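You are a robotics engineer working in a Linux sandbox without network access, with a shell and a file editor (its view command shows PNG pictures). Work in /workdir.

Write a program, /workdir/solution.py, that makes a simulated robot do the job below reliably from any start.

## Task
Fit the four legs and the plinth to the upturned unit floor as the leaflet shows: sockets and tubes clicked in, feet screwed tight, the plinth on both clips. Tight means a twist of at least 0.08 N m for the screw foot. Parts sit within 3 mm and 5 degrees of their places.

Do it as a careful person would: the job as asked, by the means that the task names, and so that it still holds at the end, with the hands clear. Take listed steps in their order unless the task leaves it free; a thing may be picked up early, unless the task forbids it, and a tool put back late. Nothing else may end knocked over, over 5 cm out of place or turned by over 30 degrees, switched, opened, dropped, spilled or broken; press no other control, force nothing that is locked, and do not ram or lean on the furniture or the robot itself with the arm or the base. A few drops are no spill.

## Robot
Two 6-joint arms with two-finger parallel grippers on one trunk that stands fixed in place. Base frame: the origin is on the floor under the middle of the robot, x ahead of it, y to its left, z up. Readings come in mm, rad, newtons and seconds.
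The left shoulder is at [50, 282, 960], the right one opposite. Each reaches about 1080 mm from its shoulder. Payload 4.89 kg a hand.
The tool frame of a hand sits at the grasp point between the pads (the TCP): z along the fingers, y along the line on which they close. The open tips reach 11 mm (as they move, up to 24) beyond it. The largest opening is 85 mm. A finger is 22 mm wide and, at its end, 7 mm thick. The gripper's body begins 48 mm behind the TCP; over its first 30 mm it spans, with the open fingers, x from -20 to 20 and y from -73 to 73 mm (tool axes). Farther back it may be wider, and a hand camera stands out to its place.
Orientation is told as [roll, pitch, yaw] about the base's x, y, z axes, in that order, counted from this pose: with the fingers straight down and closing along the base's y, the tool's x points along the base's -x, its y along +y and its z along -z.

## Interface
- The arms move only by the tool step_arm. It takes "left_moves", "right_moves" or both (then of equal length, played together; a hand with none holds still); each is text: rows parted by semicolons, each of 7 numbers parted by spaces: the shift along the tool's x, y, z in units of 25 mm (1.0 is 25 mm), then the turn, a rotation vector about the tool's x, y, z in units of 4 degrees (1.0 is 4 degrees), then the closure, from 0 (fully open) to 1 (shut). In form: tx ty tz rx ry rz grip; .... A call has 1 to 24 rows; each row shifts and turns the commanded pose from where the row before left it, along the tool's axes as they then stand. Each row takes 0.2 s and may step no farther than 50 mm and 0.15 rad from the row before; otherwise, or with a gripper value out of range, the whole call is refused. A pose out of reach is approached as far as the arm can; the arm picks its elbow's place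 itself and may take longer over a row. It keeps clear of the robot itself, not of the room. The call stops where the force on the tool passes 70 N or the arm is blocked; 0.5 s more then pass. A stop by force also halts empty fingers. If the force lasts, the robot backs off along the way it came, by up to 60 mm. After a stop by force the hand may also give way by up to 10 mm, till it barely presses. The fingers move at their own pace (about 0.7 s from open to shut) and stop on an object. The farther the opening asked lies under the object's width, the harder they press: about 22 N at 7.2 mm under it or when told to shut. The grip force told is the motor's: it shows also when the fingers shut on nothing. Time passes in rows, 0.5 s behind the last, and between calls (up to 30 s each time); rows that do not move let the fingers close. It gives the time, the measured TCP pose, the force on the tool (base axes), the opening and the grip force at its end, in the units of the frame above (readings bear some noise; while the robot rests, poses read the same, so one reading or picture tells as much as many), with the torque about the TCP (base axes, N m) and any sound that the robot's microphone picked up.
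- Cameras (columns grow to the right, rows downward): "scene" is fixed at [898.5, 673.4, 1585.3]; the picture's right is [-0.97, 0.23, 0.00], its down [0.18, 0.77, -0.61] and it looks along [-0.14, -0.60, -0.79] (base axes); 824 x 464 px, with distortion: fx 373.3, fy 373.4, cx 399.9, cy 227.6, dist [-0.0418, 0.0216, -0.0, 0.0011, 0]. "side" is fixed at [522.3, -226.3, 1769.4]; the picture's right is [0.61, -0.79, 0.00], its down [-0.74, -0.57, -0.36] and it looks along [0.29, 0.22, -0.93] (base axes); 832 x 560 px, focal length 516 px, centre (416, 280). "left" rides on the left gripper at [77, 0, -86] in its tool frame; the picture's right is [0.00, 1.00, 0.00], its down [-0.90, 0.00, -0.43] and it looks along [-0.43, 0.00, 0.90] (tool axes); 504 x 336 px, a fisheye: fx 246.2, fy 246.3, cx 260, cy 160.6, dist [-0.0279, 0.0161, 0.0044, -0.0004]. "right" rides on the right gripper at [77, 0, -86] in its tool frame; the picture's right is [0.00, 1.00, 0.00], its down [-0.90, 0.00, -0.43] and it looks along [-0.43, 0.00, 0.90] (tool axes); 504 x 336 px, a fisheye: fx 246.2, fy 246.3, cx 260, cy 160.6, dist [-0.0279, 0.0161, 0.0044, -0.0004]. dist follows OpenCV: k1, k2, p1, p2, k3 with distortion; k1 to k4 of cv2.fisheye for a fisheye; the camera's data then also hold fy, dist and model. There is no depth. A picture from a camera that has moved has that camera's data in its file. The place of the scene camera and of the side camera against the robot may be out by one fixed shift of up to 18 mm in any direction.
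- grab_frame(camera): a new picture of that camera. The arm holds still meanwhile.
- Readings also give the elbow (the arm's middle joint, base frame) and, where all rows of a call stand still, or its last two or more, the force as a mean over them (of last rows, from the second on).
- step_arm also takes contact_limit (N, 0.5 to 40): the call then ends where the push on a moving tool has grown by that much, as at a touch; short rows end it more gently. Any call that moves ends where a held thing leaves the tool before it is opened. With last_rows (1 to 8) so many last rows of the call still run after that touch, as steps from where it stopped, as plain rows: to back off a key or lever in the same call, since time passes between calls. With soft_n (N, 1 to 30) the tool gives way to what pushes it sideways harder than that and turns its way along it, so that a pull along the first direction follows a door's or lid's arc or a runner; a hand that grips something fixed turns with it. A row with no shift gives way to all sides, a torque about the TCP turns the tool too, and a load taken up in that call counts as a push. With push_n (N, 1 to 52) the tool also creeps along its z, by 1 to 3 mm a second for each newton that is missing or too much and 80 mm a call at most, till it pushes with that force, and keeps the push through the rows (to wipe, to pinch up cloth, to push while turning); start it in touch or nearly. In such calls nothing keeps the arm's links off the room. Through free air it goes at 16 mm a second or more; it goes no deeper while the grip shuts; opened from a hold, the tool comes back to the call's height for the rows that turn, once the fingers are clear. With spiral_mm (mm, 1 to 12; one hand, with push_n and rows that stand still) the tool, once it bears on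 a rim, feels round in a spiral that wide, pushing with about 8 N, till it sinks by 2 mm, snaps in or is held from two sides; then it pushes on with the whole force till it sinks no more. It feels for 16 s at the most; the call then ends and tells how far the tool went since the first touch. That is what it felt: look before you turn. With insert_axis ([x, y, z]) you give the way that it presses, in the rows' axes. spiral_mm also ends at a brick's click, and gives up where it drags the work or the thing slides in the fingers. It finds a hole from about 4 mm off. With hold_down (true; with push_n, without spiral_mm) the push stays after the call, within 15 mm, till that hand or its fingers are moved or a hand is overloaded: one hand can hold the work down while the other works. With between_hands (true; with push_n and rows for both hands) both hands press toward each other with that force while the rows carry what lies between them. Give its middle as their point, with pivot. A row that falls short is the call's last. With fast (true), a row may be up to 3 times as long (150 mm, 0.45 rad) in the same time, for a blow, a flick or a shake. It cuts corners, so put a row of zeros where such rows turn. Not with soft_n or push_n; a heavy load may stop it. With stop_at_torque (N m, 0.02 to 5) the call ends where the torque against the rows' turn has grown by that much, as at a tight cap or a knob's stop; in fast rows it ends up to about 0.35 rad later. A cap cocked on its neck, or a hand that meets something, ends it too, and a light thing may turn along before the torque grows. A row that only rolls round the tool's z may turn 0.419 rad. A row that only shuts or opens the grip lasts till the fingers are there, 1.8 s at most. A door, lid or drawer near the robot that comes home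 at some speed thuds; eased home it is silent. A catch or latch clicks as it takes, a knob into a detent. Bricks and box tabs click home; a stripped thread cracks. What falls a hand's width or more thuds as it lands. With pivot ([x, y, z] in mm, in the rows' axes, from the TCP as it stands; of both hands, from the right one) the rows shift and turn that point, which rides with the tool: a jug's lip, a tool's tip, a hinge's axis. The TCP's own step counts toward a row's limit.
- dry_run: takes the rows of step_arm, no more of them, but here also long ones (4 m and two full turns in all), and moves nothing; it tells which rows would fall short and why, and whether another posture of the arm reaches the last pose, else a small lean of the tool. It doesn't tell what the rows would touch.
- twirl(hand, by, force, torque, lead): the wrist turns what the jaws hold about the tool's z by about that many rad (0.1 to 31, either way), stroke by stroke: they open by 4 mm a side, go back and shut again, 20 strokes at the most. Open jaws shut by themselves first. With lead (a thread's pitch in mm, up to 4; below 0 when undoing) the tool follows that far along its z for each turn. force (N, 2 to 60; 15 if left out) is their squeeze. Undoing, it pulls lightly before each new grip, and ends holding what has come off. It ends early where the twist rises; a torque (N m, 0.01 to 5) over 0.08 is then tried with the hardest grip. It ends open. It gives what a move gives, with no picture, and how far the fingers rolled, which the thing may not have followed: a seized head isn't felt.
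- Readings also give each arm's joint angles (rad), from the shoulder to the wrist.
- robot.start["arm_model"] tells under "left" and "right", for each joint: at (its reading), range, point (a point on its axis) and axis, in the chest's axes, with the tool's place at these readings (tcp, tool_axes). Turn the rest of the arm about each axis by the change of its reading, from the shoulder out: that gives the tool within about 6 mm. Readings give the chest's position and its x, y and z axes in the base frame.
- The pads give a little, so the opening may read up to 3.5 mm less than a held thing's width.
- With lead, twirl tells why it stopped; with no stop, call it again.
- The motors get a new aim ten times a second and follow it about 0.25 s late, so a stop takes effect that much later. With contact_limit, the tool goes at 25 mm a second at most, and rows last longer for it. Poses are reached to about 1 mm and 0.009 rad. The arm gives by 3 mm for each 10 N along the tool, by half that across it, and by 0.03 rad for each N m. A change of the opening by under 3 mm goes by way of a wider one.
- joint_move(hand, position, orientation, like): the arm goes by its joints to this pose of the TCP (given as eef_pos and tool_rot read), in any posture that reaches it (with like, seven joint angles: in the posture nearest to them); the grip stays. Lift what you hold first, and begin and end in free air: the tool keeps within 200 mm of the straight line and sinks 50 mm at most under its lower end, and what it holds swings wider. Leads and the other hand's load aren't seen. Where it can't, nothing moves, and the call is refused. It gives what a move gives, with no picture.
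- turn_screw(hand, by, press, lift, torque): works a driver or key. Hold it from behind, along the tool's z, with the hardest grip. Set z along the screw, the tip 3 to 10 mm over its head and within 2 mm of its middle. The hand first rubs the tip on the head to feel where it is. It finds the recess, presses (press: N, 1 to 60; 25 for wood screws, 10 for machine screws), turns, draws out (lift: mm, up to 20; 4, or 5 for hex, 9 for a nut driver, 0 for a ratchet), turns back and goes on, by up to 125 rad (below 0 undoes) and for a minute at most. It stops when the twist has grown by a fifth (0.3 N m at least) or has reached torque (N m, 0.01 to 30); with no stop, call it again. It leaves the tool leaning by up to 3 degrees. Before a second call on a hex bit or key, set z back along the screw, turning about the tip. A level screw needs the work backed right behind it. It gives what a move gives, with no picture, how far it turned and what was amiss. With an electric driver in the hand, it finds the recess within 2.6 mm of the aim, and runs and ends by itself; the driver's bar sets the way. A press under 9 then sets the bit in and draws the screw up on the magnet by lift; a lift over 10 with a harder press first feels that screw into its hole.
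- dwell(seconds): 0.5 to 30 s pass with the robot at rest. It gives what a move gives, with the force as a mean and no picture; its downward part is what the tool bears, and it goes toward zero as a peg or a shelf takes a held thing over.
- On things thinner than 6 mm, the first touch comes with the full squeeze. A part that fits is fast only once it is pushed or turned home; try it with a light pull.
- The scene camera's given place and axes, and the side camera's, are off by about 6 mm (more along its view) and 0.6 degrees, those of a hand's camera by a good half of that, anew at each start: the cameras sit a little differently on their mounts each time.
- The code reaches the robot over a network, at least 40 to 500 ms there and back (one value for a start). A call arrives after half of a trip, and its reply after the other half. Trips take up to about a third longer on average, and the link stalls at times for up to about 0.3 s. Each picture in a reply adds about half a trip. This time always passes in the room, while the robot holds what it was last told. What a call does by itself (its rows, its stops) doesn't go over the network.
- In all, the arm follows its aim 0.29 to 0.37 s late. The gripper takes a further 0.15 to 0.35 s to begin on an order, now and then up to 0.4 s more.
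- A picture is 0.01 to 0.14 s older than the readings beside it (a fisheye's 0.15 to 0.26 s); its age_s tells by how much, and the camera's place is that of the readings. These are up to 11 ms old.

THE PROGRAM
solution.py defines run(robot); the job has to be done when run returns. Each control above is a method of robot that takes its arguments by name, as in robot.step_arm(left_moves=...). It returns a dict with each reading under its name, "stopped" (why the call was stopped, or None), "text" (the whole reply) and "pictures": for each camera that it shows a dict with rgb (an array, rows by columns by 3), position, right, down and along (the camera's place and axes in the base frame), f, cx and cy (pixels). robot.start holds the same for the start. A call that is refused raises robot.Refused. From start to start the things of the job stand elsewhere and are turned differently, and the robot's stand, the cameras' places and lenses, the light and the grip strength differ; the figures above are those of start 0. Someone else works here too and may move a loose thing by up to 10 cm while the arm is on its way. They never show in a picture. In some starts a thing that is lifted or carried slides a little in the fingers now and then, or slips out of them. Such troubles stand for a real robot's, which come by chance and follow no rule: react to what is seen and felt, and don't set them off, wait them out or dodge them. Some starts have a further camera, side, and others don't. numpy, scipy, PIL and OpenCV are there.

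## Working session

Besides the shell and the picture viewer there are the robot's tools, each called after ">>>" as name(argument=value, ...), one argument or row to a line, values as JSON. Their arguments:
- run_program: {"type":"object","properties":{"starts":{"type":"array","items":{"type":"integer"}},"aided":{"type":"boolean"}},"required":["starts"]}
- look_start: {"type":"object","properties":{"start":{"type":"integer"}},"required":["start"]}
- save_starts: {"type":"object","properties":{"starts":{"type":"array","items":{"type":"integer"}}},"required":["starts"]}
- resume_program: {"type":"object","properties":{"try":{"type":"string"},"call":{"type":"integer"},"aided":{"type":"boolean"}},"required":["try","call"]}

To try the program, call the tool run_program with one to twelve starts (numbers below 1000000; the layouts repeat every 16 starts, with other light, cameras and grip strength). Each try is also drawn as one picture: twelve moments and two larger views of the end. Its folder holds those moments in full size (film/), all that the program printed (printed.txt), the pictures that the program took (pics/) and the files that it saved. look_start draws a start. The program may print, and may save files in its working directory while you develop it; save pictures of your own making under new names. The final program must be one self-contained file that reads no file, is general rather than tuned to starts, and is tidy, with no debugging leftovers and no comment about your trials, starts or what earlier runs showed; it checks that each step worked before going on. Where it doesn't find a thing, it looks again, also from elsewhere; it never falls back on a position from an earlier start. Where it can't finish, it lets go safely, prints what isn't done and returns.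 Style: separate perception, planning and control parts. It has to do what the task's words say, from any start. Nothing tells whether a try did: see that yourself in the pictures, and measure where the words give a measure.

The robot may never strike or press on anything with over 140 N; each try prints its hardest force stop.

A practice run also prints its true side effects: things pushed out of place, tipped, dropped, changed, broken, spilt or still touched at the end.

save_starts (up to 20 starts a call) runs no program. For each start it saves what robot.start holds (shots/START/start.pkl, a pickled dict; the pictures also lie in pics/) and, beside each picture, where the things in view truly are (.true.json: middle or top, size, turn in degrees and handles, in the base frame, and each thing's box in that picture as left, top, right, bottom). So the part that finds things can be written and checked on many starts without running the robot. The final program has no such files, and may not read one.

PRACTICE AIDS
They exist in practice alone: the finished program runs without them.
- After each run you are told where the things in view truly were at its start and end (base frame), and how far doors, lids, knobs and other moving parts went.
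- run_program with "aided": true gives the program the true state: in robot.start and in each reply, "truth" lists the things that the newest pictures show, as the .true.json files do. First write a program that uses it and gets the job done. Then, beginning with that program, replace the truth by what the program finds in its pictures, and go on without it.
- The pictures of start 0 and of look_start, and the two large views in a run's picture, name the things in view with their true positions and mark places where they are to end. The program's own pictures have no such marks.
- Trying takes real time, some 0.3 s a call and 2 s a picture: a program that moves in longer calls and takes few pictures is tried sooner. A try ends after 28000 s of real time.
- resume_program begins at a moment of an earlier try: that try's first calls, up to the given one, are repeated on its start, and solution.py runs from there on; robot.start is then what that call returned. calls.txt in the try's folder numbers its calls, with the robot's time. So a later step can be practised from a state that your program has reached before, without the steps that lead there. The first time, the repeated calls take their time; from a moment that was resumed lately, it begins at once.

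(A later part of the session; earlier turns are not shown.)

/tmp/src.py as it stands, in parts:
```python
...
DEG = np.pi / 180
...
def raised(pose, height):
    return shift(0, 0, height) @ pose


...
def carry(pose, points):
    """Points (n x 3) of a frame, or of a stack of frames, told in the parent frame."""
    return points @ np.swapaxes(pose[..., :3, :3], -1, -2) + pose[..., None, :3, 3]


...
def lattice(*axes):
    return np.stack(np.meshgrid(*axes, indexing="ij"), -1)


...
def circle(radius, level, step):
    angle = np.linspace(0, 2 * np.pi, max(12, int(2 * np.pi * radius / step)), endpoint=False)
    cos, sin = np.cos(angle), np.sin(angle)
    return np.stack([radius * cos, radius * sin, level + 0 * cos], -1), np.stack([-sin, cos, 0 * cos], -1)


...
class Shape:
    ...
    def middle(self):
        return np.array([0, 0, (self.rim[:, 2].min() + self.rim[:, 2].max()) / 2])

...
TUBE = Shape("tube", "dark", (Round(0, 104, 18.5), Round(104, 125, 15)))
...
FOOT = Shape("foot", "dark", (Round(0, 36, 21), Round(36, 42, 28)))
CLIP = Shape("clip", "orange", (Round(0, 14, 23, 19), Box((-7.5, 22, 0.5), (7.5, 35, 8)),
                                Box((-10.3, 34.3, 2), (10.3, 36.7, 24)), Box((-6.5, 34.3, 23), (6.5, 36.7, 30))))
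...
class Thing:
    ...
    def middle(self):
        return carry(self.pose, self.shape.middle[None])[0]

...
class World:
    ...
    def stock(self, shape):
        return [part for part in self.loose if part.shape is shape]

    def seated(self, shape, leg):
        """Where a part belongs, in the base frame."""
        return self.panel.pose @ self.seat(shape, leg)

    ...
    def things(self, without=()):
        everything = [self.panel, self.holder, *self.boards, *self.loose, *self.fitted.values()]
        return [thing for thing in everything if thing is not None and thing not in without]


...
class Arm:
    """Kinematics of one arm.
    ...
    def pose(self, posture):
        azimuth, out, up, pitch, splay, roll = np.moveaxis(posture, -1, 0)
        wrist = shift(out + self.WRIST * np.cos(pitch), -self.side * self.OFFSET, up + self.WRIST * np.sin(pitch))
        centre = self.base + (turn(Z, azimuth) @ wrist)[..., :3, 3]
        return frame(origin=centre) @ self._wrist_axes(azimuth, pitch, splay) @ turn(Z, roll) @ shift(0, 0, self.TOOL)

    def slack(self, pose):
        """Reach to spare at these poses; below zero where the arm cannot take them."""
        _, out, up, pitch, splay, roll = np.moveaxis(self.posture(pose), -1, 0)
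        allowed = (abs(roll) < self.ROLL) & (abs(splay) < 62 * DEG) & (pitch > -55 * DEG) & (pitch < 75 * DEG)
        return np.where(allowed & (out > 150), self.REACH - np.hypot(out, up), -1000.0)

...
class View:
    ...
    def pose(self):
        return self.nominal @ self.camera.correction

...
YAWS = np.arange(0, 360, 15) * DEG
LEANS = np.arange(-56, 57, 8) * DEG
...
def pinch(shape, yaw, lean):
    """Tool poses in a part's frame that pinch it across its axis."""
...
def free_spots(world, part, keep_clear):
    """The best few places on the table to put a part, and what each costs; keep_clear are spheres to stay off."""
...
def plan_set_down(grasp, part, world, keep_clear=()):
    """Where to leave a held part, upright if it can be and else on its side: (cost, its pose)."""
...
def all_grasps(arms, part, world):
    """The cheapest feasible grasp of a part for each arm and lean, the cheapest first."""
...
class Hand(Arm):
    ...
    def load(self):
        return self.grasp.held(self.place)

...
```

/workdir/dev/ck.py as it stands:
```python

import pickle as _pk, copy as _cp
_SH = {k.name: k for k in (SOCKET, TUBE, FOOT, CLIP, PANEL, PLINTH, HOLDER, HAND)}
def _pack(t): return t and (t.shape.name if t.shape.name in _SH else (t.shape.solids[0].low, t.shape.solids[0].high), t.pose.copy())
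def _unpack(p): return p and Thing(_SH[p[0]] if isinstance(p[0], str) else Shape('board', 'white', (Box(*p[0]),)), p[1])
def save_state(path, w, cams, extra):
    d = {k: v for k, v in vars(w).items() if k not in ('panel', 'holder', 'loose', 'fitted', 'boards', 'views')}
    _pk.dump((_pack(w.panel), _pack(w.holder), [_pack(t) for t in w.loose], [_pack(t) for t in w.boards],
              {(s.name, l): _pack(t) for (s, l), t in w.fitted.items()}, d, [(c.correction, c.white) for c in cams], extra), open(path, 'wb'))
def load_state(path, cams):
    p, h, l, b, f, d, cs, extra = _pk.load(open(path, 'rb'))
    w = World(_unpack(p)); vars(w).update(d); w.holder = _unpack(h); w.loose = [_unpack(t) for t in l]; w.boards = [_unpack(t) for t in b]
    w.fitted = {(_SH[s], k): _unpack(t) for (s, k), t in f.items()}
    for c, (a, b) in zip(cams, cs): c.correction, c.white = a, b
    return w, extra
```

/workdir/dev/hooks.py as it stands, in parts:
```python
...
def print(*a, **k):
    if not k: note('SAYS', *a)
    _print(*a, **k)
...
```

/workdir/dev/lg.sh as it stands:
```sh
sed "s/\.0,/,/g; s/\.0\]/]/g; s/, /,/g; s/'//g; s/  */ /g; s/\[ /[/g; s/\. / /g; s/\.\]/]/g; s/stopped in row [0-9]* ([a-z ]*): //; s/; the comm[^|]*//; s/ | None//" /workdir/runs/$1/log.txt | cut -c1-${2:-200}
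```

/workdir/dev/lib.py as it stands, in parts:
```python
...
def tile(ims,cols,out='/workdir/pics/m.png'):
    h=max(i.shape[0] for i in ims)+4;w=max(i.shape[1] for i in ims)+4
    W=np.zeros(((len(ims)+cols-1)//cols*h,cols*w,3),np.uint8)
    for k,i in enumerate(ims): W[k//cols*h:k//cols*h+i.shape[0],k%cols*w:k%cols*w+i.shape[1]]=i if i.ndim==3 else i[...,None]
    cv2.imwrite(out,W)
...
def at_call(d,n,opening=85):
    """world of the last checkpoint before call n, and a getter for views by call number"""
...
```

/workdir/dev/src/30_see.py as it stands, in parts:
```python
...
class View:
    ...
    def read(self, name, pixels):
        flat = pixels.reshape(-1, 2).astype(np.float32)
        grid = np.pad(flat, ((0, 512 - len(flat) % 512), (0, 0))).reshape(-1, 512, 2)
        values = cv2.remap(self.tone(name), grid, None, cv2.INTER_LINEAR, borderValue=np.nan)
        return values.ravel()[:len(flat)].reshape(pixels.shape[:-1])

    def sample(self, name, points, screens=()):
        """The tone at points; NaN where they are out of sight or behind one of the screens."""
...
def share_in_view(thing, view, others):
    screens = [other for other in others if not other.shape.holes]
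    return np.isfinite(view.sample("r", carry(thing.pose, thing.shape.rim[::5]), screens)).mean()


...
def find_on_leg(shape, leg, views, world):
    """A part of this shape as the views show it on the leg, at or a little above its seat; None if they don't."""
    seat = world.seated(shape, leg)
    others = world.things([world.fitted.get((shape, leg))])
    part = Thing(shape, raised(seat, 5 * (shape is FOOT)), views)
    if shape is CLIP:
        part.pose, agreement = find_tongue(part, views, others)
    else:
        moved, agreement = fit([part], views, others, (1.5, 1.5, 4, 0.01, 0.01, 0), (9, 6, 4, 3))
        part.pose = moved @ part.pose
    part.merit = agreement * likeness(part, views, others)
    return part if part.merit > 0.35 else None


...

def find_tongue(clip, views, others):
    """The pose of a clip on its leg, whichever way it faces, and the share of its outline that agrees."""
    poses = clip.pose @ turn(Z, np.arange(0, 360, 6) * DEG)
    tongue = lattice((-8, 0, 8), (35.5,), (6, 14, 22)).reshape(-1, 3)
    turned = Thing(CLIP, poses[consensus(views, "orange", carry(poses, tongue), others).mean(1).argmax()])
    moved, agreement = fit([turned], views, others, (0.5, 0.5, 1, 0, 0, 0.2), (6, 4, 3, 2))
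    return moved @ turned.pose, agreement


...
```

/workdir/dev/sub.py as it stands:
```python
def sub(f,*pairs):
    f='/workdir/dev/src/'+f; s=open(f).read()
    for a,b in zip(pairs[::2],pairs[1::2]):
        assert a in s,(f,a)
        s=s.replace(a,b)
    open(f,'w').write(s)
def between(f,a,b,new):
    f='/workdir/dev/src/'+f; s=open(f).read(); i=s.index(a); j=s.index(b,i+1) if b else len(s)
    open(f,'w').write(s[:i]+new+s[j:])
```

```bash
cd /workdir; bash dev/lg.sh 038_start1198 220 | grep -v onleg | sed -n 28,130p
```

```text
[94 t174] see True socket at [573 225 741] T27
[99 t182] panel True panel at [726 18 730] T0
[99 t182] held socket at [633 -58 782] T0 -> socket at [633 -58 782] T0
[101 t188] ! it sank and bears again,or is held from two sides| snap 
[101 t188] press [636.7 -59.7 769.4] [-0.4 -0.9 1.4] 46.0
[102 t190] ! the force on the tool changed by as much as was asked; the c 
[102 t190] feel 4.0 True [-0.1 -1.13 0.1 ] [0.5 -0.6 0.7]
[105 t193] STEP fit the socket of leg 4
[105 t193] PICK tube [967 155 782] T1 left lean 16 cost 0.7 open 53.0
[108 t199] see True tube at [967 155 782] T1
[111 t202] see True tube at [967 155 782] T1
[115 t208] see True tube at [967 155 782] T1
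[117 t213] SETDOWN tube [580 200 720]
[122 t220] held tube at [580 200 828] T0 -> tube at [580 200 828] T0
[123 t222] ! the force on the tool changed by as much as was asked; the c 
[123 t222] SAYS Setback: the place for the tube is not free
[135 t250] panel True panel at [726 18 730] T0
[135 t250] checked panel at [726 18 730] T0 s0 s2 s1
[146 t277] again [578 200 846] [0,0,0,0,0] []
[146 t277] STEP fit the socket of leg 4
[146 t277] SETDOWN tube False
[149 t284] held tube at [960 280 828] T0 -> tube at [960 280 828] T0
[150 t286] ! the force on the tool changed by as much as was asked; the c 
[150 t286] SAYS Setback: the place for the tube is not free
[163 t314] again [958 280 857] [0,0,0,0,0] []
[163 t314] STEP fit the socket of leg 4
[163 t314] SETDOWN tube False
[164 t320] ! the held thing left the tool| thud 
[164 t320] SAYS Setback: the part slipped out of the fingers
[182 t366] again [957 279 862] [0,1,0,0,0] []
[196 t406] panel True panel at [726 18 730] T0
[196 t406] checked panel at [726 18 730] T0 s0 s2 s1
[219 t438] search [0,0,0,0,0] [tube at [1037 222 736] T90]
[219 t438] STEP fit the socket of leg 4
[219 t438] PICK tube [816 397 782] T1 left lean 0 cost 0.3 open 53.0
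[223 t453] see True tube at [816 397 782] T1
[226 t456] see True tube at [816 397 782] T1
[230 t462] see True tube at [816 397 782] T1
[232 t467] SETDOWN tube [580 200 720]
[236 t473] held tube at [580 200 827] T0 -> tube at [580 200 827] T0
[238 t478] ! the force on the tool changed by as much as was asked; the c 
[238 t478] feel 2.0 True [-0.2 0.9 1.48] [-0.2 0 0.7]
[255 t522] again [580 200 720] [0,0,0,0,0] [tube at [578 202 782] T1]
[255 t522] STEP fit the socket of leg 4
[255 t522] PICK tube [810 305 782] T1 left lean 16 cost 0.5 open 53.0
[260 t536] see True tube at [810 305 782] T1
[263 t539] see True tube at [810 305 782] T1
[268 t546] see True tube at [810 304 782] T1
[270 t552] SETDOWN tube [660 -260 720]
[273 t559] held tube at [660 -259 828] T0 -> tube at [660 -259 828] T0
[275 t564] ! the force on the tool changed by as much as was asked; the c 
[275 t564] feel 2.0 True [0.57 1.33 2.25] [0.1 -0.6 0.1]
[292 t606] again [660 -260 720] [0,0,0,0,0] [tube at [662 -259 781] T1]
[292 t606] STEP fit the socket of leg 4
[292 t606] PICK socket [1085 182 741] T1 left lean 48 cost 2.9 open 62.0
[297 t622] see False socket at [1085 182 741] T1
[297 t622] SAYS Setback: things round the socket are no longer as they were
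[313 t655] again [1080 182 895] [0,0,0,0,0] [tube at [1037 222 736] T90]
[313 t655] STEP fit the socket of leg 4
[313 t655] PICK socket [1092 180 741] T3 left lean 48 cost 5.0 open 62.0
[319 t675] see True socket at [1092 181 741] T3
[322 t679] see True socket at [1092 181 741] T3
[327 t685] see True socket at [1092 181 741] T3
[332 t695] panel True panel at [726 18 730] T0
[332 t695] held socket at [628 86 782] T0 -> socket at [631 86 782] T3
[334 t704] ! it sank and bears again,or is held from two sides| snap 
[334 t704] press [621.4 86 768.1] [0.8 -0.8 1.1] 45.7
[335 t705] ! the force on the tool changed by as much as was asked; the c 
[335 t705] feel 4.0 True [1.45 -0.55 0.1 ] [0.3 -0.5 -0.3]
[338 t709] STEP bring the panel within reach
[338 t709] STEP fit the tube of leg 1
[338 t709] PICK tube [662 -259 781] T1 right lean 0 cost 0.6 open 53.0
[342 t722] see True tube at [662 -259 781] T1
[346 t726] see True tube at [662 -259 781] T1
[350 t732] see True tube at [662 -259 781] T1
[355 t742] panel True panel at [726 18 730] T0
[355 t742] held tube at [824 -50 854] T0 -> tube at [824 -50 854] T0
[357 t748] ! it sank and bears again,or is held from two sides; the com | snap 
[357 t748] press [824.6 -49 841.4] [-0.9 -1.7 0.9] 36.7
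[358 t748] feel 4.0 False [0.34 0.99 0 ] [-0.7 0.2 -0.4]
[361 t752] STEP fit the tube of leg 3
[361 t752] PICK tube [578 202 782] T1 left lean 0 cost 0.6 open 53.0
[365 t764] see True tube at [578 202 782] T1
[368 t767] see True tube at [578 202 782] T1
[372 t773] see True tube at [578 202 782] T1
[378 t783] panel True panel at [726 18 730] T0
[378 t783] held tube at [818 94 854] T0 -> tube at [818 94 854] T0
[380 t790] ! it sank and bears again,or is held from two sides| snap 
[380 t790] press [817.3 94.3 841.9] [-2.6 0.8 1 ] 36.3
[381 t791] feel 4.0 False [-0.37 0.33 0 ] [-5.1 0.9 2.2]
[384 t796] STEP fit the tube of leg 2
[384 t796] PICK tube [975 74 782] T1 left lean 32 cost 1.3 open 53.0
[387 t801] see True tube at [975 74 782] T1
[390 t803] see True tube at [975 74 782] T1
[394 t809] see True tube at [975 74 782] T1
[400 t821] panel True panel at [726 18 730] T0
[400 t821] held tube at [634 -58 853] T1 -> tube at [634 -58 853] T1
[402 t827] ! it sank and bears again,or is held from two sides| snap 
[402 t827] press [629.3 -55.6 841.7] [0.4 -0.7 1.8] 36.6
[403 t828] feel 4.0 False [0.13 -0.86 -0.4 ] [-1.6 -2 0.7]
[406 t832] STEP fit the tube of leg 4
[420 t865] again [1037 222 736] [0,0,0,0,0] [tube at [1036 222 737] T89]
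[420 t865] SAYS Setback: a tube is out of reach
```

```bash
cd /workdir; cat > dev/q6.py <<'E'
exec(open('/workdir/dev/lib.py').read())
ims=[]
d='038_start1198'
w,get=at_call(d,110)
print([c for c in get.calls if 110<c<170])
for c in (115,122,[c for c in get.calls if c>123][0],149,[c for c in get.calls if c>150][-0],236):
        v=get(c,37); im=v.rgb[...,::-1]; im=(255*(im/255.)**.6).astype(np.uint8)
        ims.append(cv2.resize(im[100:,130:390],None,fx=2.2,fy=2.2,interpolation=cv2.INTER_CUBIC))
        print(c,v.tool[:3,3], v.tool[:3,2])
tile(ims,3)
E
python dev/q6.py; sed -n 113,124p runs/038_start1198/calls.txt; sed -n 1,330p dev/src/30_see.py
```

```text
[111, 115, 122, 127, 129, 131, 133, 135, 138, 140, 142, 144, 146, 149, 155, 157, 159, 161, 163, 169]
115 [964.4 155.2 817.2] [ 0.3 -0.1 -1. ]
122 [577.5 200.8 862.7] [ 0.3 -0.1 -1. ]
127 [ 678.5  -26.5 1029.6] [-0.1  0.4 -0.9]
149 [958.  280.3 863. ] [ 0.3  0.  -1. ]
155 [878.5 286.1 989.7] [-0.1  0.1 -1. ]
236 [580.7 200.4 862.9] [-0.  0. -1.]
113 206.5 s step_arm
114 207.7 s step_arm
115 207.9 s grab_frame
116 209.7 s step_arm
117 213.2 s step_arm
118 216.0 s step_arm
119 217.3 s step_arm
120 218.5 s step_arm
121 219.9 s step_arm
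122 220.1 s grab_frame
123 222.0 s step_arm
124 223.4 s step_arm


# ======================================================================================
# Perception
# ======================================================================================

BENCH = ((120, 1220), (-700, 700))       # the x and y range within the arms' reach


class Camera:
    """What is learnt about a hand camera: how it really sits on its mount and what white looks like."""

    def __init__(self):
        self.correction = np.eye(4)
        self.white = np.full(3, 200.0)


class View:
    """One picture from a hand camera."""
    WIDEST = 62 * DEG

    def __init__(self, picture, camera, opening, screens=()):
        self.camera, self.rgb = camera, np.asarray(picture["rgb"])
        axes = np.column_stack([picture[name] for name in ("right", "down", "along")])
        self.nominal = frame(Rotation.from_matrix(axes).as_matrix(), picture["position"])
        self.focal = np.array([picture["f"], picture.get("fy", picture["f"])])
        self.centre = np.array([picture["cx"], picture["cy"]])
        self.lens = np.append(np.asarray(picture["dist"])[::-1], 1.0)
        self.free = self._clear_of_hand(opening)
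        for screen in screens:
            self._hide(carry(inverse(self.pose) @ screen.pose, screen.shape.rim), self.free)
        self.tones = {}

    @property
    def pose(self):
        return self.nominal @ self.camera.correction

    @property
    def eye(self):
        return self.pose[:3, 3]

    def _pixels(self, local):
        across = np.hypot(local[..., 0], local[..., 1]) + 1e-9
        angle = np.minimum(np.arctan2(across, local[..., 2]), 1.4)
        bent = angle * np.polyval(self.lens, angle ** 2)
        return self.centre + self.focal * local[..., :2] * (bent / across)[..., None]

    def project(self, points):
        pose = self.pose
        return self._pixels((points - pose[:3, 3]) @ pose[:3, :3])

    def rays(self, pixels):
        flat = (pixels - self.centre) / self.focal
        bent = angle = length(flat)[..., None]
        for _ in range(6):
            angle = bent / np.polyval(self.lens, angle ** 2)
        return np.concatenate([unit(flat) * np.sin(angle), np.cos(angle)], -1) @ self.pose[:3, :3].T

    def on_level(self, pixels, level):
        rays = self.rays(pixels)
        return self.eye + rays * ((level - self.eye[2]) / np.minimum(rays[..., 2:], -1e-3))

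    def _clear_of_hand(self, opening):
        free = np.zeros(self.rgb.shape[:2], np.uint8)
        cv2.circle(free, tuple(self.centre.astype(int)), int(self.focal[0] * self.WIDEST), 1, -1)
        free[:2], free[-2:], free[:, :2], free[:, -2:] = 0, 0, 0, 0
        half, tip = opening / 2, finger_tip(opening)
        blocks = [Box((-21, -46, -85), (21, 46, -54))]
        for side in (-1, 1):
            for depth, inner, outer, back, front in ((13, half - 2, half + 9, tip - 40, tip + 2),
                                                     (15, half - 2, half + 17, tip - 52, tip - 34),
                                                     (15, half + 5, half + 32, -62, tip - 46),
                                                     (20, 0.6 * half, half + 10, -62, tip - 52),
                                                     (20, 0.4 * half, 76, -85, -58),
                                                     (20, half - 4, half + 24, -62, tip - 44)):
                blocks.append(Box((-depth, side * inner, back), (depth, side * outer, front)))
        for block in blocks:
            self._hide(carry(inverse(CAMERA_ON_TOOL), box_edges(block, 4)[0]), free)
        return free

    def _hide(self, local, free):
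        pixels = self._pixels(local[local[:, 2] > 0])
        if len(pixels):
            cv2.fillConvexPoly(free, cv2.convexHull(np.round(pixels).astype(np.int32)), 0)

    def tone(self, name):
        """A map that is high where the picture has the named colour, and NaN where the hand is."""
        if name not in self.tones:
            colours = cv2.GaussianBlur(self.rgb.astype(np.float32), (0, 0), 0.6) / self.camera.white
            self.tones[name] = np.where(self.free, TONES[name](*np.moveaxis(colours, -1, 0)), np.nan).astype(np.float32)
        return self.tones[name]

    def read(self, name, pixels):
        flat = pixels.reshape(-1, 2).astype(np.float32)
        grid = np.pad(flat, ((0, 512 - len(flat) % 512), (0, 0))).reshape(-1, 512, 2)
        values = cv2.remap(self.tone(name), grid, None, cv2.INTER_LINEAR, borderValue=np.nan)
        return values.ravel()[:len(flat)].reshape(pixels.shape[:-1])

    def sample(self, name, points, screens=()):
        """The tone at points; NaN where they are out of sight or behind one of the screens."""
        values = self.read(name, self.project(points))
        for screen in screens:
            seen = np.isfinite(values)
            values[seen] = np.where(screen.entry(self.eye, points[seen] - self.eye) < 0.99, np.nan, values[seen])
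        return values


TONES = {
    "r": lambda r, g, b: r,
    "g": lambda r, g, b: g,
    "b": lambda r, g, b: b,
    "white": lambda r, g, b: ((g + b) / 2) ** 1.5,
    "dark edge": lambda r, g, b: -r ** 1.5,
    "deep": lambda r, g, b: ramp(r + g + b, 1.0, 0.2),
    "deep edge": lambda r, g, b: -np.minimum(r + g + b, 1.3) / 2,
    "black": lambda r, g, b: ramp(r, 0.46, 0.32),
    "dark": lambda r, g, b: np.maximum(ramp(r, 0.30, 0.20), ramp(r, 0.72, 0.62) * ramp(abs(r - b), 0.13, 0.07)),
    "orange": lambda r, g, b: ramp((r - g) / (r + g + 0.1), 0.15, 0.26),
    "green": lambda r, g, b: ramp((g - np.maximum(r, b)) / (g + 0.1), 0.0, 0.12),
    "orange edge": lambda r, g, b: r - 1.35 * g,
    "green edge": lambda r, g, b: 2 * (g - r),
    "yellow": lambda r, g, b: 1.0 * ((g > 2.6 * b) & (g > 0.66 * r) & (g > 0.3)),
    "wood": lambda r, g, b: ramp((r - b) / (r + b + 0.1), 0.08, 0.16),
}


# ---- fitting a known shape to the edges in pictures

def outline(thing, eye, step):
    """Points on a thing's outline as seen from eye, and the outward direction at each."""
    shape, local = thing.shape, carry(inverse(thing.pose), eye[None])[0]
    lines = [edge for solid in shape.solids for edge in solid.edges(local, step)]
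    points, tangents = (np.vstack(column) for column in zip(*lines))
    normals = unit(np.cross(points - local, tangents))
    ahead, behind = (np.isfinite(shape.entry(local, points + side * normals - local)) for side in (0.2, -0.2))
    points, normals = points[ahead != behind], np.where(ahead[:, None], -normals, normals)[ahead != behind]
    if shape.holes:
        points, normals = points[points[:, 2] == 0], normals[points[:, 2] == 0]
    for hole in shape.holes:
        ring, tangents = circle(HOLE_RADIUS, 0, step / 4)
        near = ring @ (local - (*hole, 0)) > 0
        points = np.vstack([points, ring[near] + (*hole, 0)])
        normals = np.vstack([normals, unit(np.cross(tangents, ring + (*hole, 0) - local))[near]])
    return carry(thing.pose, points), normals @ thing.pose[:3, :3].T


@dataclass
class Edges:
    """Outline points, and how far outward of each (in pixels; NaN if nowhere) the picture has the edge."""
    points: np.ndarray
    normals: np.ndarray
    scale: np.ndarray
    offset: np.ndarray


def find_edges(view, thing, others, span, tone):
    """Searches span mm to either side of the thing's outline for a fall in tone."""
    eye = view.eye
    distance = length(thing.middle - eye)
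    points, normals = outline(thing, eye, round(max(1, distance / 100, thing.shape.size / 22)))
    outside = points + 2.5 * normals - eye
    clear = np.ones(len(points), bool)
    for other in others:
        bearing = length(unit(other.middle - eye) - unit(thing.middle - eye))
        if bearing < 1.3 * (thing.shape.size / distance + other.shape.size / length(other.middle - eye)):
            blends = other.shape.tone == thing.shape.tone != "white"
            clear &= other.entry(eye, outside) >= (np.inf if blends else 0.995)
    points, normals = points[clear], normals[clear]
    pixels = view.project(points)
    across = view.project(points + normals) - pixels
    along = unit(view.project(points + np.cross(normals, unit(points - eye))) - pixels)
    across -= along * np.sum(across * along, -1, keepdims=True)
    scale = length(across)
    widest = max(2.0, span * view.focal[0] / distance)
    steps = np.arange(-np.ceil(widest) - 1, np.ceil(widest) + 1.1, 0.5)
    profile = view.read(tone, pixels[:, None] + steps[:, None] * unit(across)[:, None])
    fall, steps = profile[:, :-2] - profile[:, 2:], steps[1:-1]
    seen = np.isfinite(fall[:, abs(steps) <= 2]).all(1)
    fall = np.nan_to_num(fall[seen])
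    peaks = (fall[:, 1:-1] >= fall[:, :-2]) & (fall[:, 1:-1] > fall[:, 2:]) & (fall[:, 1:-1] > 0.03)
    merit = peaks * np.sqrt(abs(fall[:, 1:-1])) * np.exp(-(steps[1:-1] / widest) ** 2)
    best, rows = merit.argmax(1) + 1, np.arange(len(fall))
    before, at, after = fall[rows, best - 1], fall[rows, best], fall[rows, best + 1]
    offset = steps[best] + 0.25 * (after - before) / np.maximum(2 * at - before - after, 1e-6)
    return Edges(points[seen], normals[seen], scale[seen], np.where(peaks.any(1), offset, np.nan))


def motion_slopes(edges, pivot):
    """Pixels that each edge moves per mm and per rad of a motion in the pivot frame's axes."""
    normals = edges.normals @ pivot[:3, :3]
    arms = (edges.points - pivot[:3, 3]) @ pivot[:3, :3]
    return edges.scale[:, None] * np.hstack([normals, np.cross(arms, normals)])


def motion(twist):
    return frame(Rotation.from_rotvec(twist[3:]).as_matrix(), twist[:3])


def solve_edges(slopes, offsets, spread, so_far):
    """Robust least squares for a step, held near the first guess by the spread of each unknown."""
    found = np.isfinite(offsets)
    slopes, offsets = slopes[found] * spread, offsets[found]
    step, prior = np.zeros(len(spread)), so_far / np.maximum(spread, 1e-9)
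    for _ in range(6 if len(offsets) else 0):
        errors = offsets - slopes @ step
        weights = 1 / (1 + (errors / max(0.3, 1.5 * np.median(abs(errors)))) ** 2) ** 2
        step = np.linalg.solve(slopes.T * weights @ slopes + np.eye(len(spread)), slopes.T * weights @ offsets - prior)
    return step * spread


def edge_tone(shape, span):
    """A wide search goes by the thing's colour, a narrow one by a map that keeps edges in their place."""
    return shape.tone + " edge" if span < 5 and shape.tone != "white" else shape.tone


def fit(things, views, others, spread, spans=(10, 6, 3, 2), pivot=None):
    """Moves things as one body onto their edges in the views; spread says how freely in the pivot frame.

    Returns the motion and the share of the outline in view that then lies on an edge.
    """
    pivot, spread = shift(*things[0].middle) if pivot is None else pivot, np.array(spread, float)
    twist, moved, agreement = np.zeros(6), np.eye(4), 0.0
    for span in spans:
        placed = [Thing(shape, moved @ thing.pose) for thing in things for shape in (thing.shape, *thing.shape.marks)]
        edges = [find_edges(view, thing, others + [t for t in placed if t is not thing], span,
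                            edge_tone(thing.shape, span)) for view in views for thing in placed]
        slopes = np.vstack([motion_slopes(each, pivot) for each in edges])
        offsets = np.concatenate([each.offset for each in edges])
        step = solve_edges(slopes, offsets, spread, twist)
        twist += step
        moved = pivot @ motion(twist) @ inverse(pivot)
        allowed = np.concatenate([np.maximum(1.0, each.scale) for each in edges])
        agreement = np.sum(abs(offsets - slopes @ step) < allowed) / max(len(offsets), 25)
    return moved, agreement


# ---- the panel and the cameras' own errors

def yellow_patches(view):
    """Convex outlines of the yellow patches that lie wholly in view."""
    inner = cv2.erode(view.free, np.ones((3, 3)))
    yellow = cv2.dilate(np.uint8(view.tone("yellow") > 0), np.ones((3, 3)))
    contours, _ = cv2.findContours(yellow, cv2.RETR_EXTERNAL, cv2.CHAIN_APPROX_NONE)
    return [cv2.convexHull(c)[:, 0].astype(float) for c in contours
            if cv2.contourArea(c) > 120 and inner[c[:, 0, 1], c[:, 0, 0]].all()]


def nearest_point(eyes, rays):
    across = np.eye(3) - rays[:, :, None] * rays[:, None]
    return np.linalg.lstsq(across.sum(0), np.einsum("nij,nj->i", across, eyes), rcond=None)[0]


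def find_panel(views):
    """The panel, roughly, from its yellow label; None if no two views agree on one."""
    patches = [(view, hull) for view in views for hull in yellow_patches(view)]
    eyes = np.array([view.eye for view, _ in patches])
    rays = np.array([view.rays(np.array(cv2.minAreaRect(hull.astype(np.float32))[0])) for view, hull in patches])
    best, most = None, 1
    for pair in map(list, itertools.combinations(range(len(patches)), 2)):
        if rays[pair[0]] @ rays[pair[1]] > np.cos(12 * DEG):
            continue
        point = nearest_point(eyes[pair], rays[pair])
        boxes = {}
        for index in np.flatnonzero(length(np.cross(point - eyes, rays)) < 14):
            view, hull = patches[index]
            box = cv2.minAreaRect(view.on_level(hull, point[2])[:, :2].astype(np.float32))
            if 0.6 < box[1][0] * box[1][1] / LABEL_AREA < 1.3 and 2 < max(box[1]) / min(box[1]) < 4:
                boxes[index] = (box[2] + 90 * (box[1][1] > box[1][0])) * DEG
        if len(boxes) > most:
            best, most = boxes, len(boxes)
    if best is None:
        return None
    label = nearest_point(eyes[list(best)], rays[list(best)])
    yaw = np.angle(np.exp(2j * np.array(list(best.values()))).sum()) / 2
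    poses = frame(origin=label) @ turn(Z, [yaw, yaw + np.pi]) @ shift(0, -LABEL_MIDDLE, 0)
    fits = [fit([Thing(PANEL, pose)], views, [], (30, 30, 30, 0, 0, 0.2), (20, 14, 10, 6, 4)) for pose in poses]
    side = int(fits[1][1] > fits[0][1])
    return Thing(PANEL, fits[side][0] @ poses[side])


def balance_white(views, panel):
    face = carry(panel.pose, lattice(np.linspace(-60, 60, 5), np.linspace(-100, 20, 5), [0]).reshape(-1, 3))
    for camera in {view.camera for view in views}:
        own = [view for view in views if view.camera is camera]
        camera.white = camera.white * [median([view.sample(channel, face) for view in own], 1) for channel in "rgb"]
        for view in own:
            view.tones.clear()


def calibrate(views, panel):
    """Fits the panel's place and both cameras' mounts to the panel's edges; returns the share that agrees."""
    cameras = list({view.camera: None for view in views})
    spread = np.concatenate([[30, 30, 30, 0, 0, 0.2]] + [[3, 3, 6, 0.006, 0.006, 0.006]] * len(cameras))
    twist, first = np.zeros(len(spread)), panel.pose
    for camera in cameras:
        camera.correction = np.eye(4)
    for span in (12, 10, 6, 4, 3, 3, 3):
        slopes, offsets = [], []
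        for view in views:
            edges = find_edges(view, panel, [], span, "white")
            block = np.zeros((len(edges.offset), 1 + len(cameras), 6))
            block[:, 0] = motion_slopes(edges, panel.pose)
            block[:, 1 + cameras.index(view.camera)] = -motion_slopes(edges, view.pose)
            slopes.append(block.reshape(-1, len(spread)))
            offsets.append(edges.offset)
        slopes, offsets = np.vstack(slopes), np.concatenate(offsets)
        twist += solve_edges(slopes, offsets, spread, twist)
        panel.pose = first @ motion(twist[:6])
        for camera, error in zip(cameras, twist[6:].reshape(-1, 6)):
            camera.correction = motion(error)
    return np.mean(abs(offsets) < 0.8)


# ---- things that stand or lie around

def consensus(views, tone, points, screens=()):
    """Mean tone at each point over the views that see it, played down where they are few."""
    total, count = np.zeros(points.shape[:-1]), np.zeros(points.shape[:-1])
    for view in views:
        values = view.sample(tone, points, screens)
        total += np.nan_to_num(values)
        count += np.isfinite(values)
    return total / np.maximum(count, 3)


def best_views(views, thing, count):
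    """The views that show the thing whole and largest."""
    rim = carry(thing.pose, thing.shape.rim[::7])
    merit = np.array([np.isfinite(view.sample("r", rim)).mean() ** 3 / length(view.eye - thing.middle)
                      for view in views])
```

View /workdir/pics/m.png

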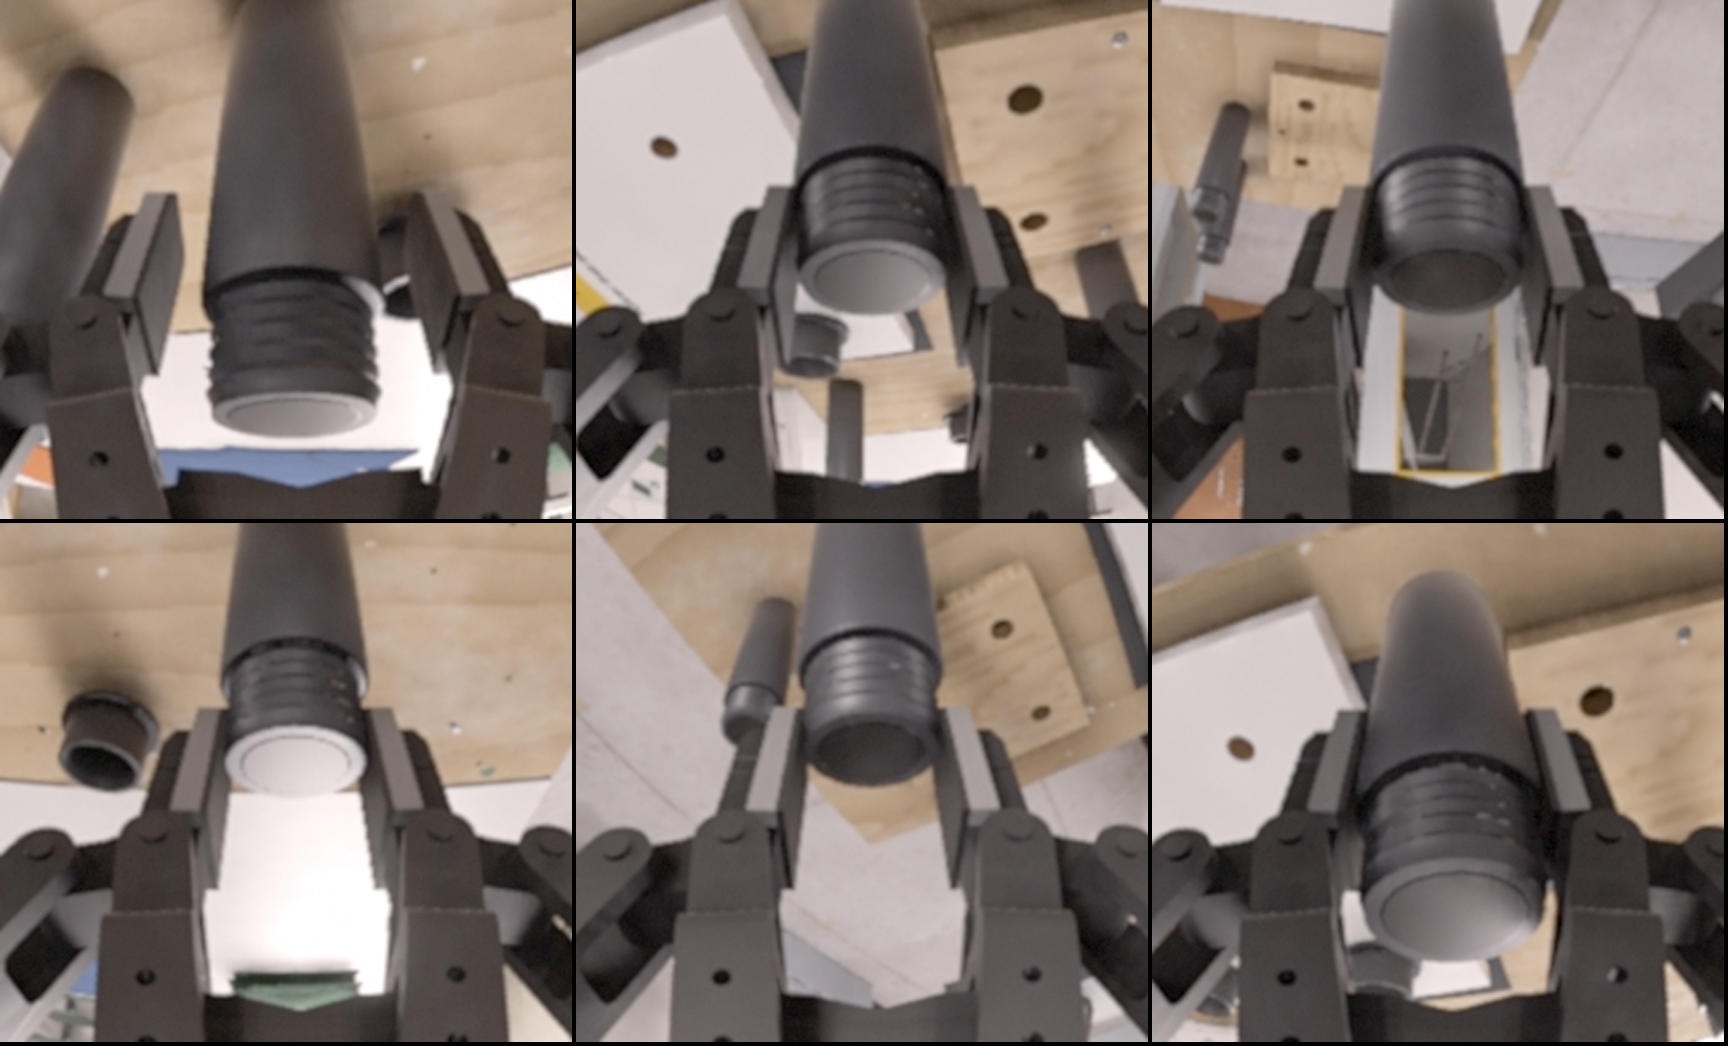

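```bash
cd /workdir; cat > dev/q7.py <<'E'
exec(open('/workdir/dev/lib.py').read())
w,get=at_call('038_start1198',425)
st=pickle.load(open('/workdir/shots/0/start.pkl','rb'))
arms=[Arm(n,st) for n in ('left','right')]
t=w.stock(TUBE)[0]; print(t.pose, t.middle, w.table)
for p in w.things(): print(p.shape.name,p.middle.round())
for g in all_grasps(arms,t,w): print(g.hand.name,g.cost,np.arccos(-g.tool[2,2])/DEG,(t.pose@g.tool)[:3,2],plan_set_down(g,t,w)[0])
print(free_spots(w,t,()))
a=arms[0]
for leans in (LEANS,np.array([-90, -75, 75, 90]) * DEG, np.array([-150, -135, -120, 120, 135, 150]) * DEG):
    yaw, lean = lattice(YAWS, leans).reshape(-1, 2).T
    P=t.pose@pinch(TUBE,yaw,lean); s=a.slack(P)
    for i in np.argsort(-s)[:6]: print(round(yaw[i]/DEG),round(lean[i]/DEG),s[i].round(),P[i,:3,2].round(2).tolist(),P[i,:3,3])
    print()
E
python dev/q7.py
```

```text
[[   0.2    1.    -0.  1039.7]
 [  -0.    -0.    -1.   284.3]
 [  -1.     0.2   -0.   736.5]
 [   0.     0.     0.     1. ]] [1037.4  221.8  736.1] 719.9088668263641
panel [726.  18. 730.]
holder [692. 300. 729.]
board [1077. -154.  791.]
board [1086. -565.  803.]
plinth [ 761. -405.  795.]
clip [ 806. -208.  737.]
clip [ 829. -306.  736.]
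foot [ 606. -203.  740.]
foot [ 726. -214.  740.]
foot [ 629. -329.  740.]
foot [ 731. -330.  740.]
tube [1037.  222.  736.]
socket [824. -50. 748.]
socket [818.  94. 748.]
socket [634. -58. 748.]
socket [628.  86. 748.]
tube [824. -50. 807.]
tube [818.  94. 807.]
tube [634. -58. 807.]
[(array([1040. ,  180. ,  729.9]), np.float64(1.3519297647740702)), (array([900. , 300. , 729.9]), np.float64(1.469162282585725)), (array([1000. ,  240. ,  729.9]), np.float64(1.4717211977387092)), (array([980. , 140. , 729.9]), np.float64(2.0215023817244644)), (array([860. , 360. , 729.9]), np.float64(2.35601295312688)), (array([860. , 240. , 729.9]), np.float64(2.358286546394699)), (array([940. , 200. , 729.9]), np.float64(2.550322653308212))]
45 56 -8.0 [0.72, 0.54, -0.44] [1029.6  191.2  740.2]
225 -56 -8.0 [0.72, 0.54, -0.44] [1029.6  191.2  740.2]
30 56 -9.0 [0.58, 0.54, -0.61] [1030.9  191.1  741.8]
210 -56 -9.0 [0.58, 0.54, -0.61] [1030.9  191.1  741.8]
240 -56 -30.0 [0.81, 0.53, -0.25] [1028.7  191.2  738.3]
60 56 -30.0 [0.81, 0.53, -0.25] [1028.7  191.2  738.3]

45 90 64.0 [0.84, -0.03, -0.54] [1028.4  196.6  741.1]
225 -90 64.0 [0.84, -0.03, -0.54] [1028.4  196.6  741.1]
30 90 55.0 [0.67, -0.02, -0.74] [1030.   196.5  743.1]
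210 -90 55.0 [0.67, -0.02, -0.74] [1030.   196.5  743.1]
240 -90 49.0 [0.95, -0.03, -0.3] [1027.3  196.6  738.9]
60 90 49.0 [0.95, -0.03, -0.3] [1027.3  196.6  738.9]

45 120 61.0 [0.71, -0.52, -0.47] [1031.7  259.3  740.9]
225 -120 61.0 [0.71, -0.52, -0.47] [1031.7  259.3  740.9]
30 120 56.0 [0.56, -0.52, -0.64] [1033.1  259.3  742.5]
210 -120 56.0 [0.56, -0.52, -0.64] [1033.1  259.3  742.5]
240 -120 42.0 [0.81, -0.53, -0.27] [1030.8  259.4  738.9]
60 120 42.0 [0.81, -0.53, -0.27] [1030.8  259.4  738.9]
```

```bash
cd /workdir; cp -r dev/src /tmp/src_038; cat > /tmp/ed.py <<'E'
exec(open('/workdir/dev/sub.py').read())
sub('30_see.py','''    """A part of this shape as the views show it on the leg, at or a little above its seat; None if they don't."""
    seat = world.seated(shape, leg)
    others = world.things([world.fitted.get((shape, leg))])
    part = Thing(shape, raised(seat, 5 * (shape is FOOT)), views)
    if shape is CLIP:
        part.pose, agreement = find_tongue(part, views, others)
''','''    """A part of this shape as the views show it on the leg, at or above its seat; None if they don't."""
    seat = world.seated(shape, leg)
    others = world.things([world.fitted.get((shape, leg))])
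    part = Thing(shape, raised(seat, 5 * (shape is FOOT)), views)
    if shape is CLIP:
        part.pose = find_collar(seat, views, others)
        part.pose, agreement = find_tongue(part, views, others)
''')
sub('30_see.py','''def find_tongue(clip, views, others):''','''def find_collar(seat, views, others):
    """The pose over its seat at which a clip's collar is seen on the tube, where it may have caught on its way down."""
    poses = raised(seat, np.arange(0, 80, 2))
    collar = np.vstack([circle(22, level, 8)[0] for level in (2, 7, 12)])
    values = np.array([view.sample("orange", carry(poses, collar), others) for view in views])
    fill = np.nansum(values, (0, 2)) / np.maximum(np.isfinite(values).sum((0, 2)), 8)
    return poses[np.argmax(fill > fill.max() - 0.03)]


def find_tongue(clip, views, others):''')
E
python /tmp/ed.py; cat > dev/q7.py <<'E'
exec(open('/workdir/dev/lib.py').read())
for d in sorted(glob.glob('/workdir/runs/03[48]_start*')):
    L=open(d+'/log.txt').read().split('\n'); d=os.path.basename(d); out=[]
    for i,l in enumerate(L):
        m=re.match(r'\[(\d+) t\d+\] STEP fit the clip of leg (\d)',l)
        if not m or 'PICK clip' not in L[i+1]: continue
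        rest=L[i+1:]; j=next(k for k,x in enumerate(rest) if 'STEP' in x or 'SAYS' in x)
        if not any('held clip' in x for x in rest[:j]) or any('SETDOWN' in x for x in rest[:j]): continue
        n=int(rest[j][1:].split()[0]); leg=int(m.group(2))-1
        w,get=at_call(d,int(m.group(1))+1)
        if n not in get.calls: out.append('nopic'); continue
        v=get(n,62); w.loose=[p for p in w.loose if p.shape is not CLIP]
        s=w.seated(CLIP,leg); c=find_collar(s,[v],w.things()); p=find_on_leg(CLIP,leg,[v],w)
        out.append(f"lean{L[i+1].split('lean ')[1].split()[0]} c{(c-s)[2,3]:.0f} sh{share_in_view(Thing(CLIP,s),v,w.things()):.2f} "+(f"z{(p.pose-s)[2,3]:.1f} m{p.merit:.2f}" if p else 'None'))
    print(d,out)
E
python dev/q7.py
```

```text
034_start512 ['lean32 c0 sh0.58 z-0.4 m0.86', 'lean-8 c0 sh0.72 None']
034_start529 ['lean16 c0 sh0.33 z-0.9 m0.91', 'lean24 c0 sh0.78 z0.2 m0.82']
034_start546 ['lean8 c0 sh0.44 z-0.4 m0.76', 'lean24 c0 sh0.44 z-0.9 m0.87']
034_start563 ['lean8 c0 sh0.78 z-0.2 m0.43', 'lean16 c0 sh0.33 z-0.9 m0.80']
034_start580 ['lean16 c0 sh0.36 z-0.6 m0.74', 'lean-16 c0 sh0.69 z0.1 m0.87']
034_start597 ['lean-8 c0 sh0.69 z0.0 m0.70', 'lean24 c0 sh0.78 z0.8 m0.81']
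034_start614 ['lean32 c0 sh0.44 z-0.3 m0.44', 'lean24 c0 sh0.47 z0.3 m0.84']
034_start631 ['lean16 c0 sh0.39 z0.6 m0.70', 'lean0 c0 sh0.33 z0.3 m0.80']
034_start648 ['lean8 c0 sh0.78 z0.4 m0.54', 'lean24 c0 sh0.36 z-0.5 m0.42']
034_start665 ['lean-8 c0 sh0.69 z0.0 m0.66', 'lean24 c0 sh0.72 z0.1 m0.43']
034_start682 ['lean40 c0 sh0.44 z-0.1 m0.77', 'lean16 c0 sh0.78 z-1.4 m0.87']
034_start702 ['lean0 c0 sh0.75 z0.2 m0.49', 'lean-8 c0 sh0.75 None']
038_start1115 ['lean-8 c0 sh0.64 z-0.1 m0.73', 'lean16 c0 sh0.42 z-0.1 m0.52']
038_start1132 ['lean8 c0 sh0.36 z-0.5 m0.85', 'lean8 c0 sh0.78 z-0.7 m0.79']
038_start1149 ['lean32 c0 sh0.47 z0.7 m0.72', 'lean8 c34 sh0.78 z34.5 m0.68']
038_start1167 ['lean32 c0 sh0.47 z-0.4 m0.79', 'lean8 c0 sh0.36 z-0.4 m0.76']
038_start1177 ['lean16 c0 sh0.75 z-0.4 m0.53', 'lean24 c0 sh0.69 z-0.6 m0.44']
038_start1198 []
038_start1210 ['lean16 c0 sh0.39 z0.1 m0.74', 'lean16 c0 sh0.78 z-0.5 m0.43']
038_start1220 ['lean24 c0 sh0.78 z-0.6 m0.55', 'lean32 c0 sh0.44 z0.0 m0.91']
038_start1232 ['lean32 c0 sh0.61 z-0.3 m0.68', 'lean-8 c0 sh0.72 None']
038_start1250 ['lean8 c0 sh0.53 z-0.4 m0.78', 'lean24 c36 sh0.53 z36.1 m0.82']
038_start1272 ['lean8 c0 sh0.69 z-1.0 m0.44', 'lean24 c0 sh0.36 z-0.5 m0.38']
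038_start1289 ['lean24 c0 sh0.69 z0.1 m0.56', 'lean-24 c0 sh0.58 z0.0 m0.91']
```

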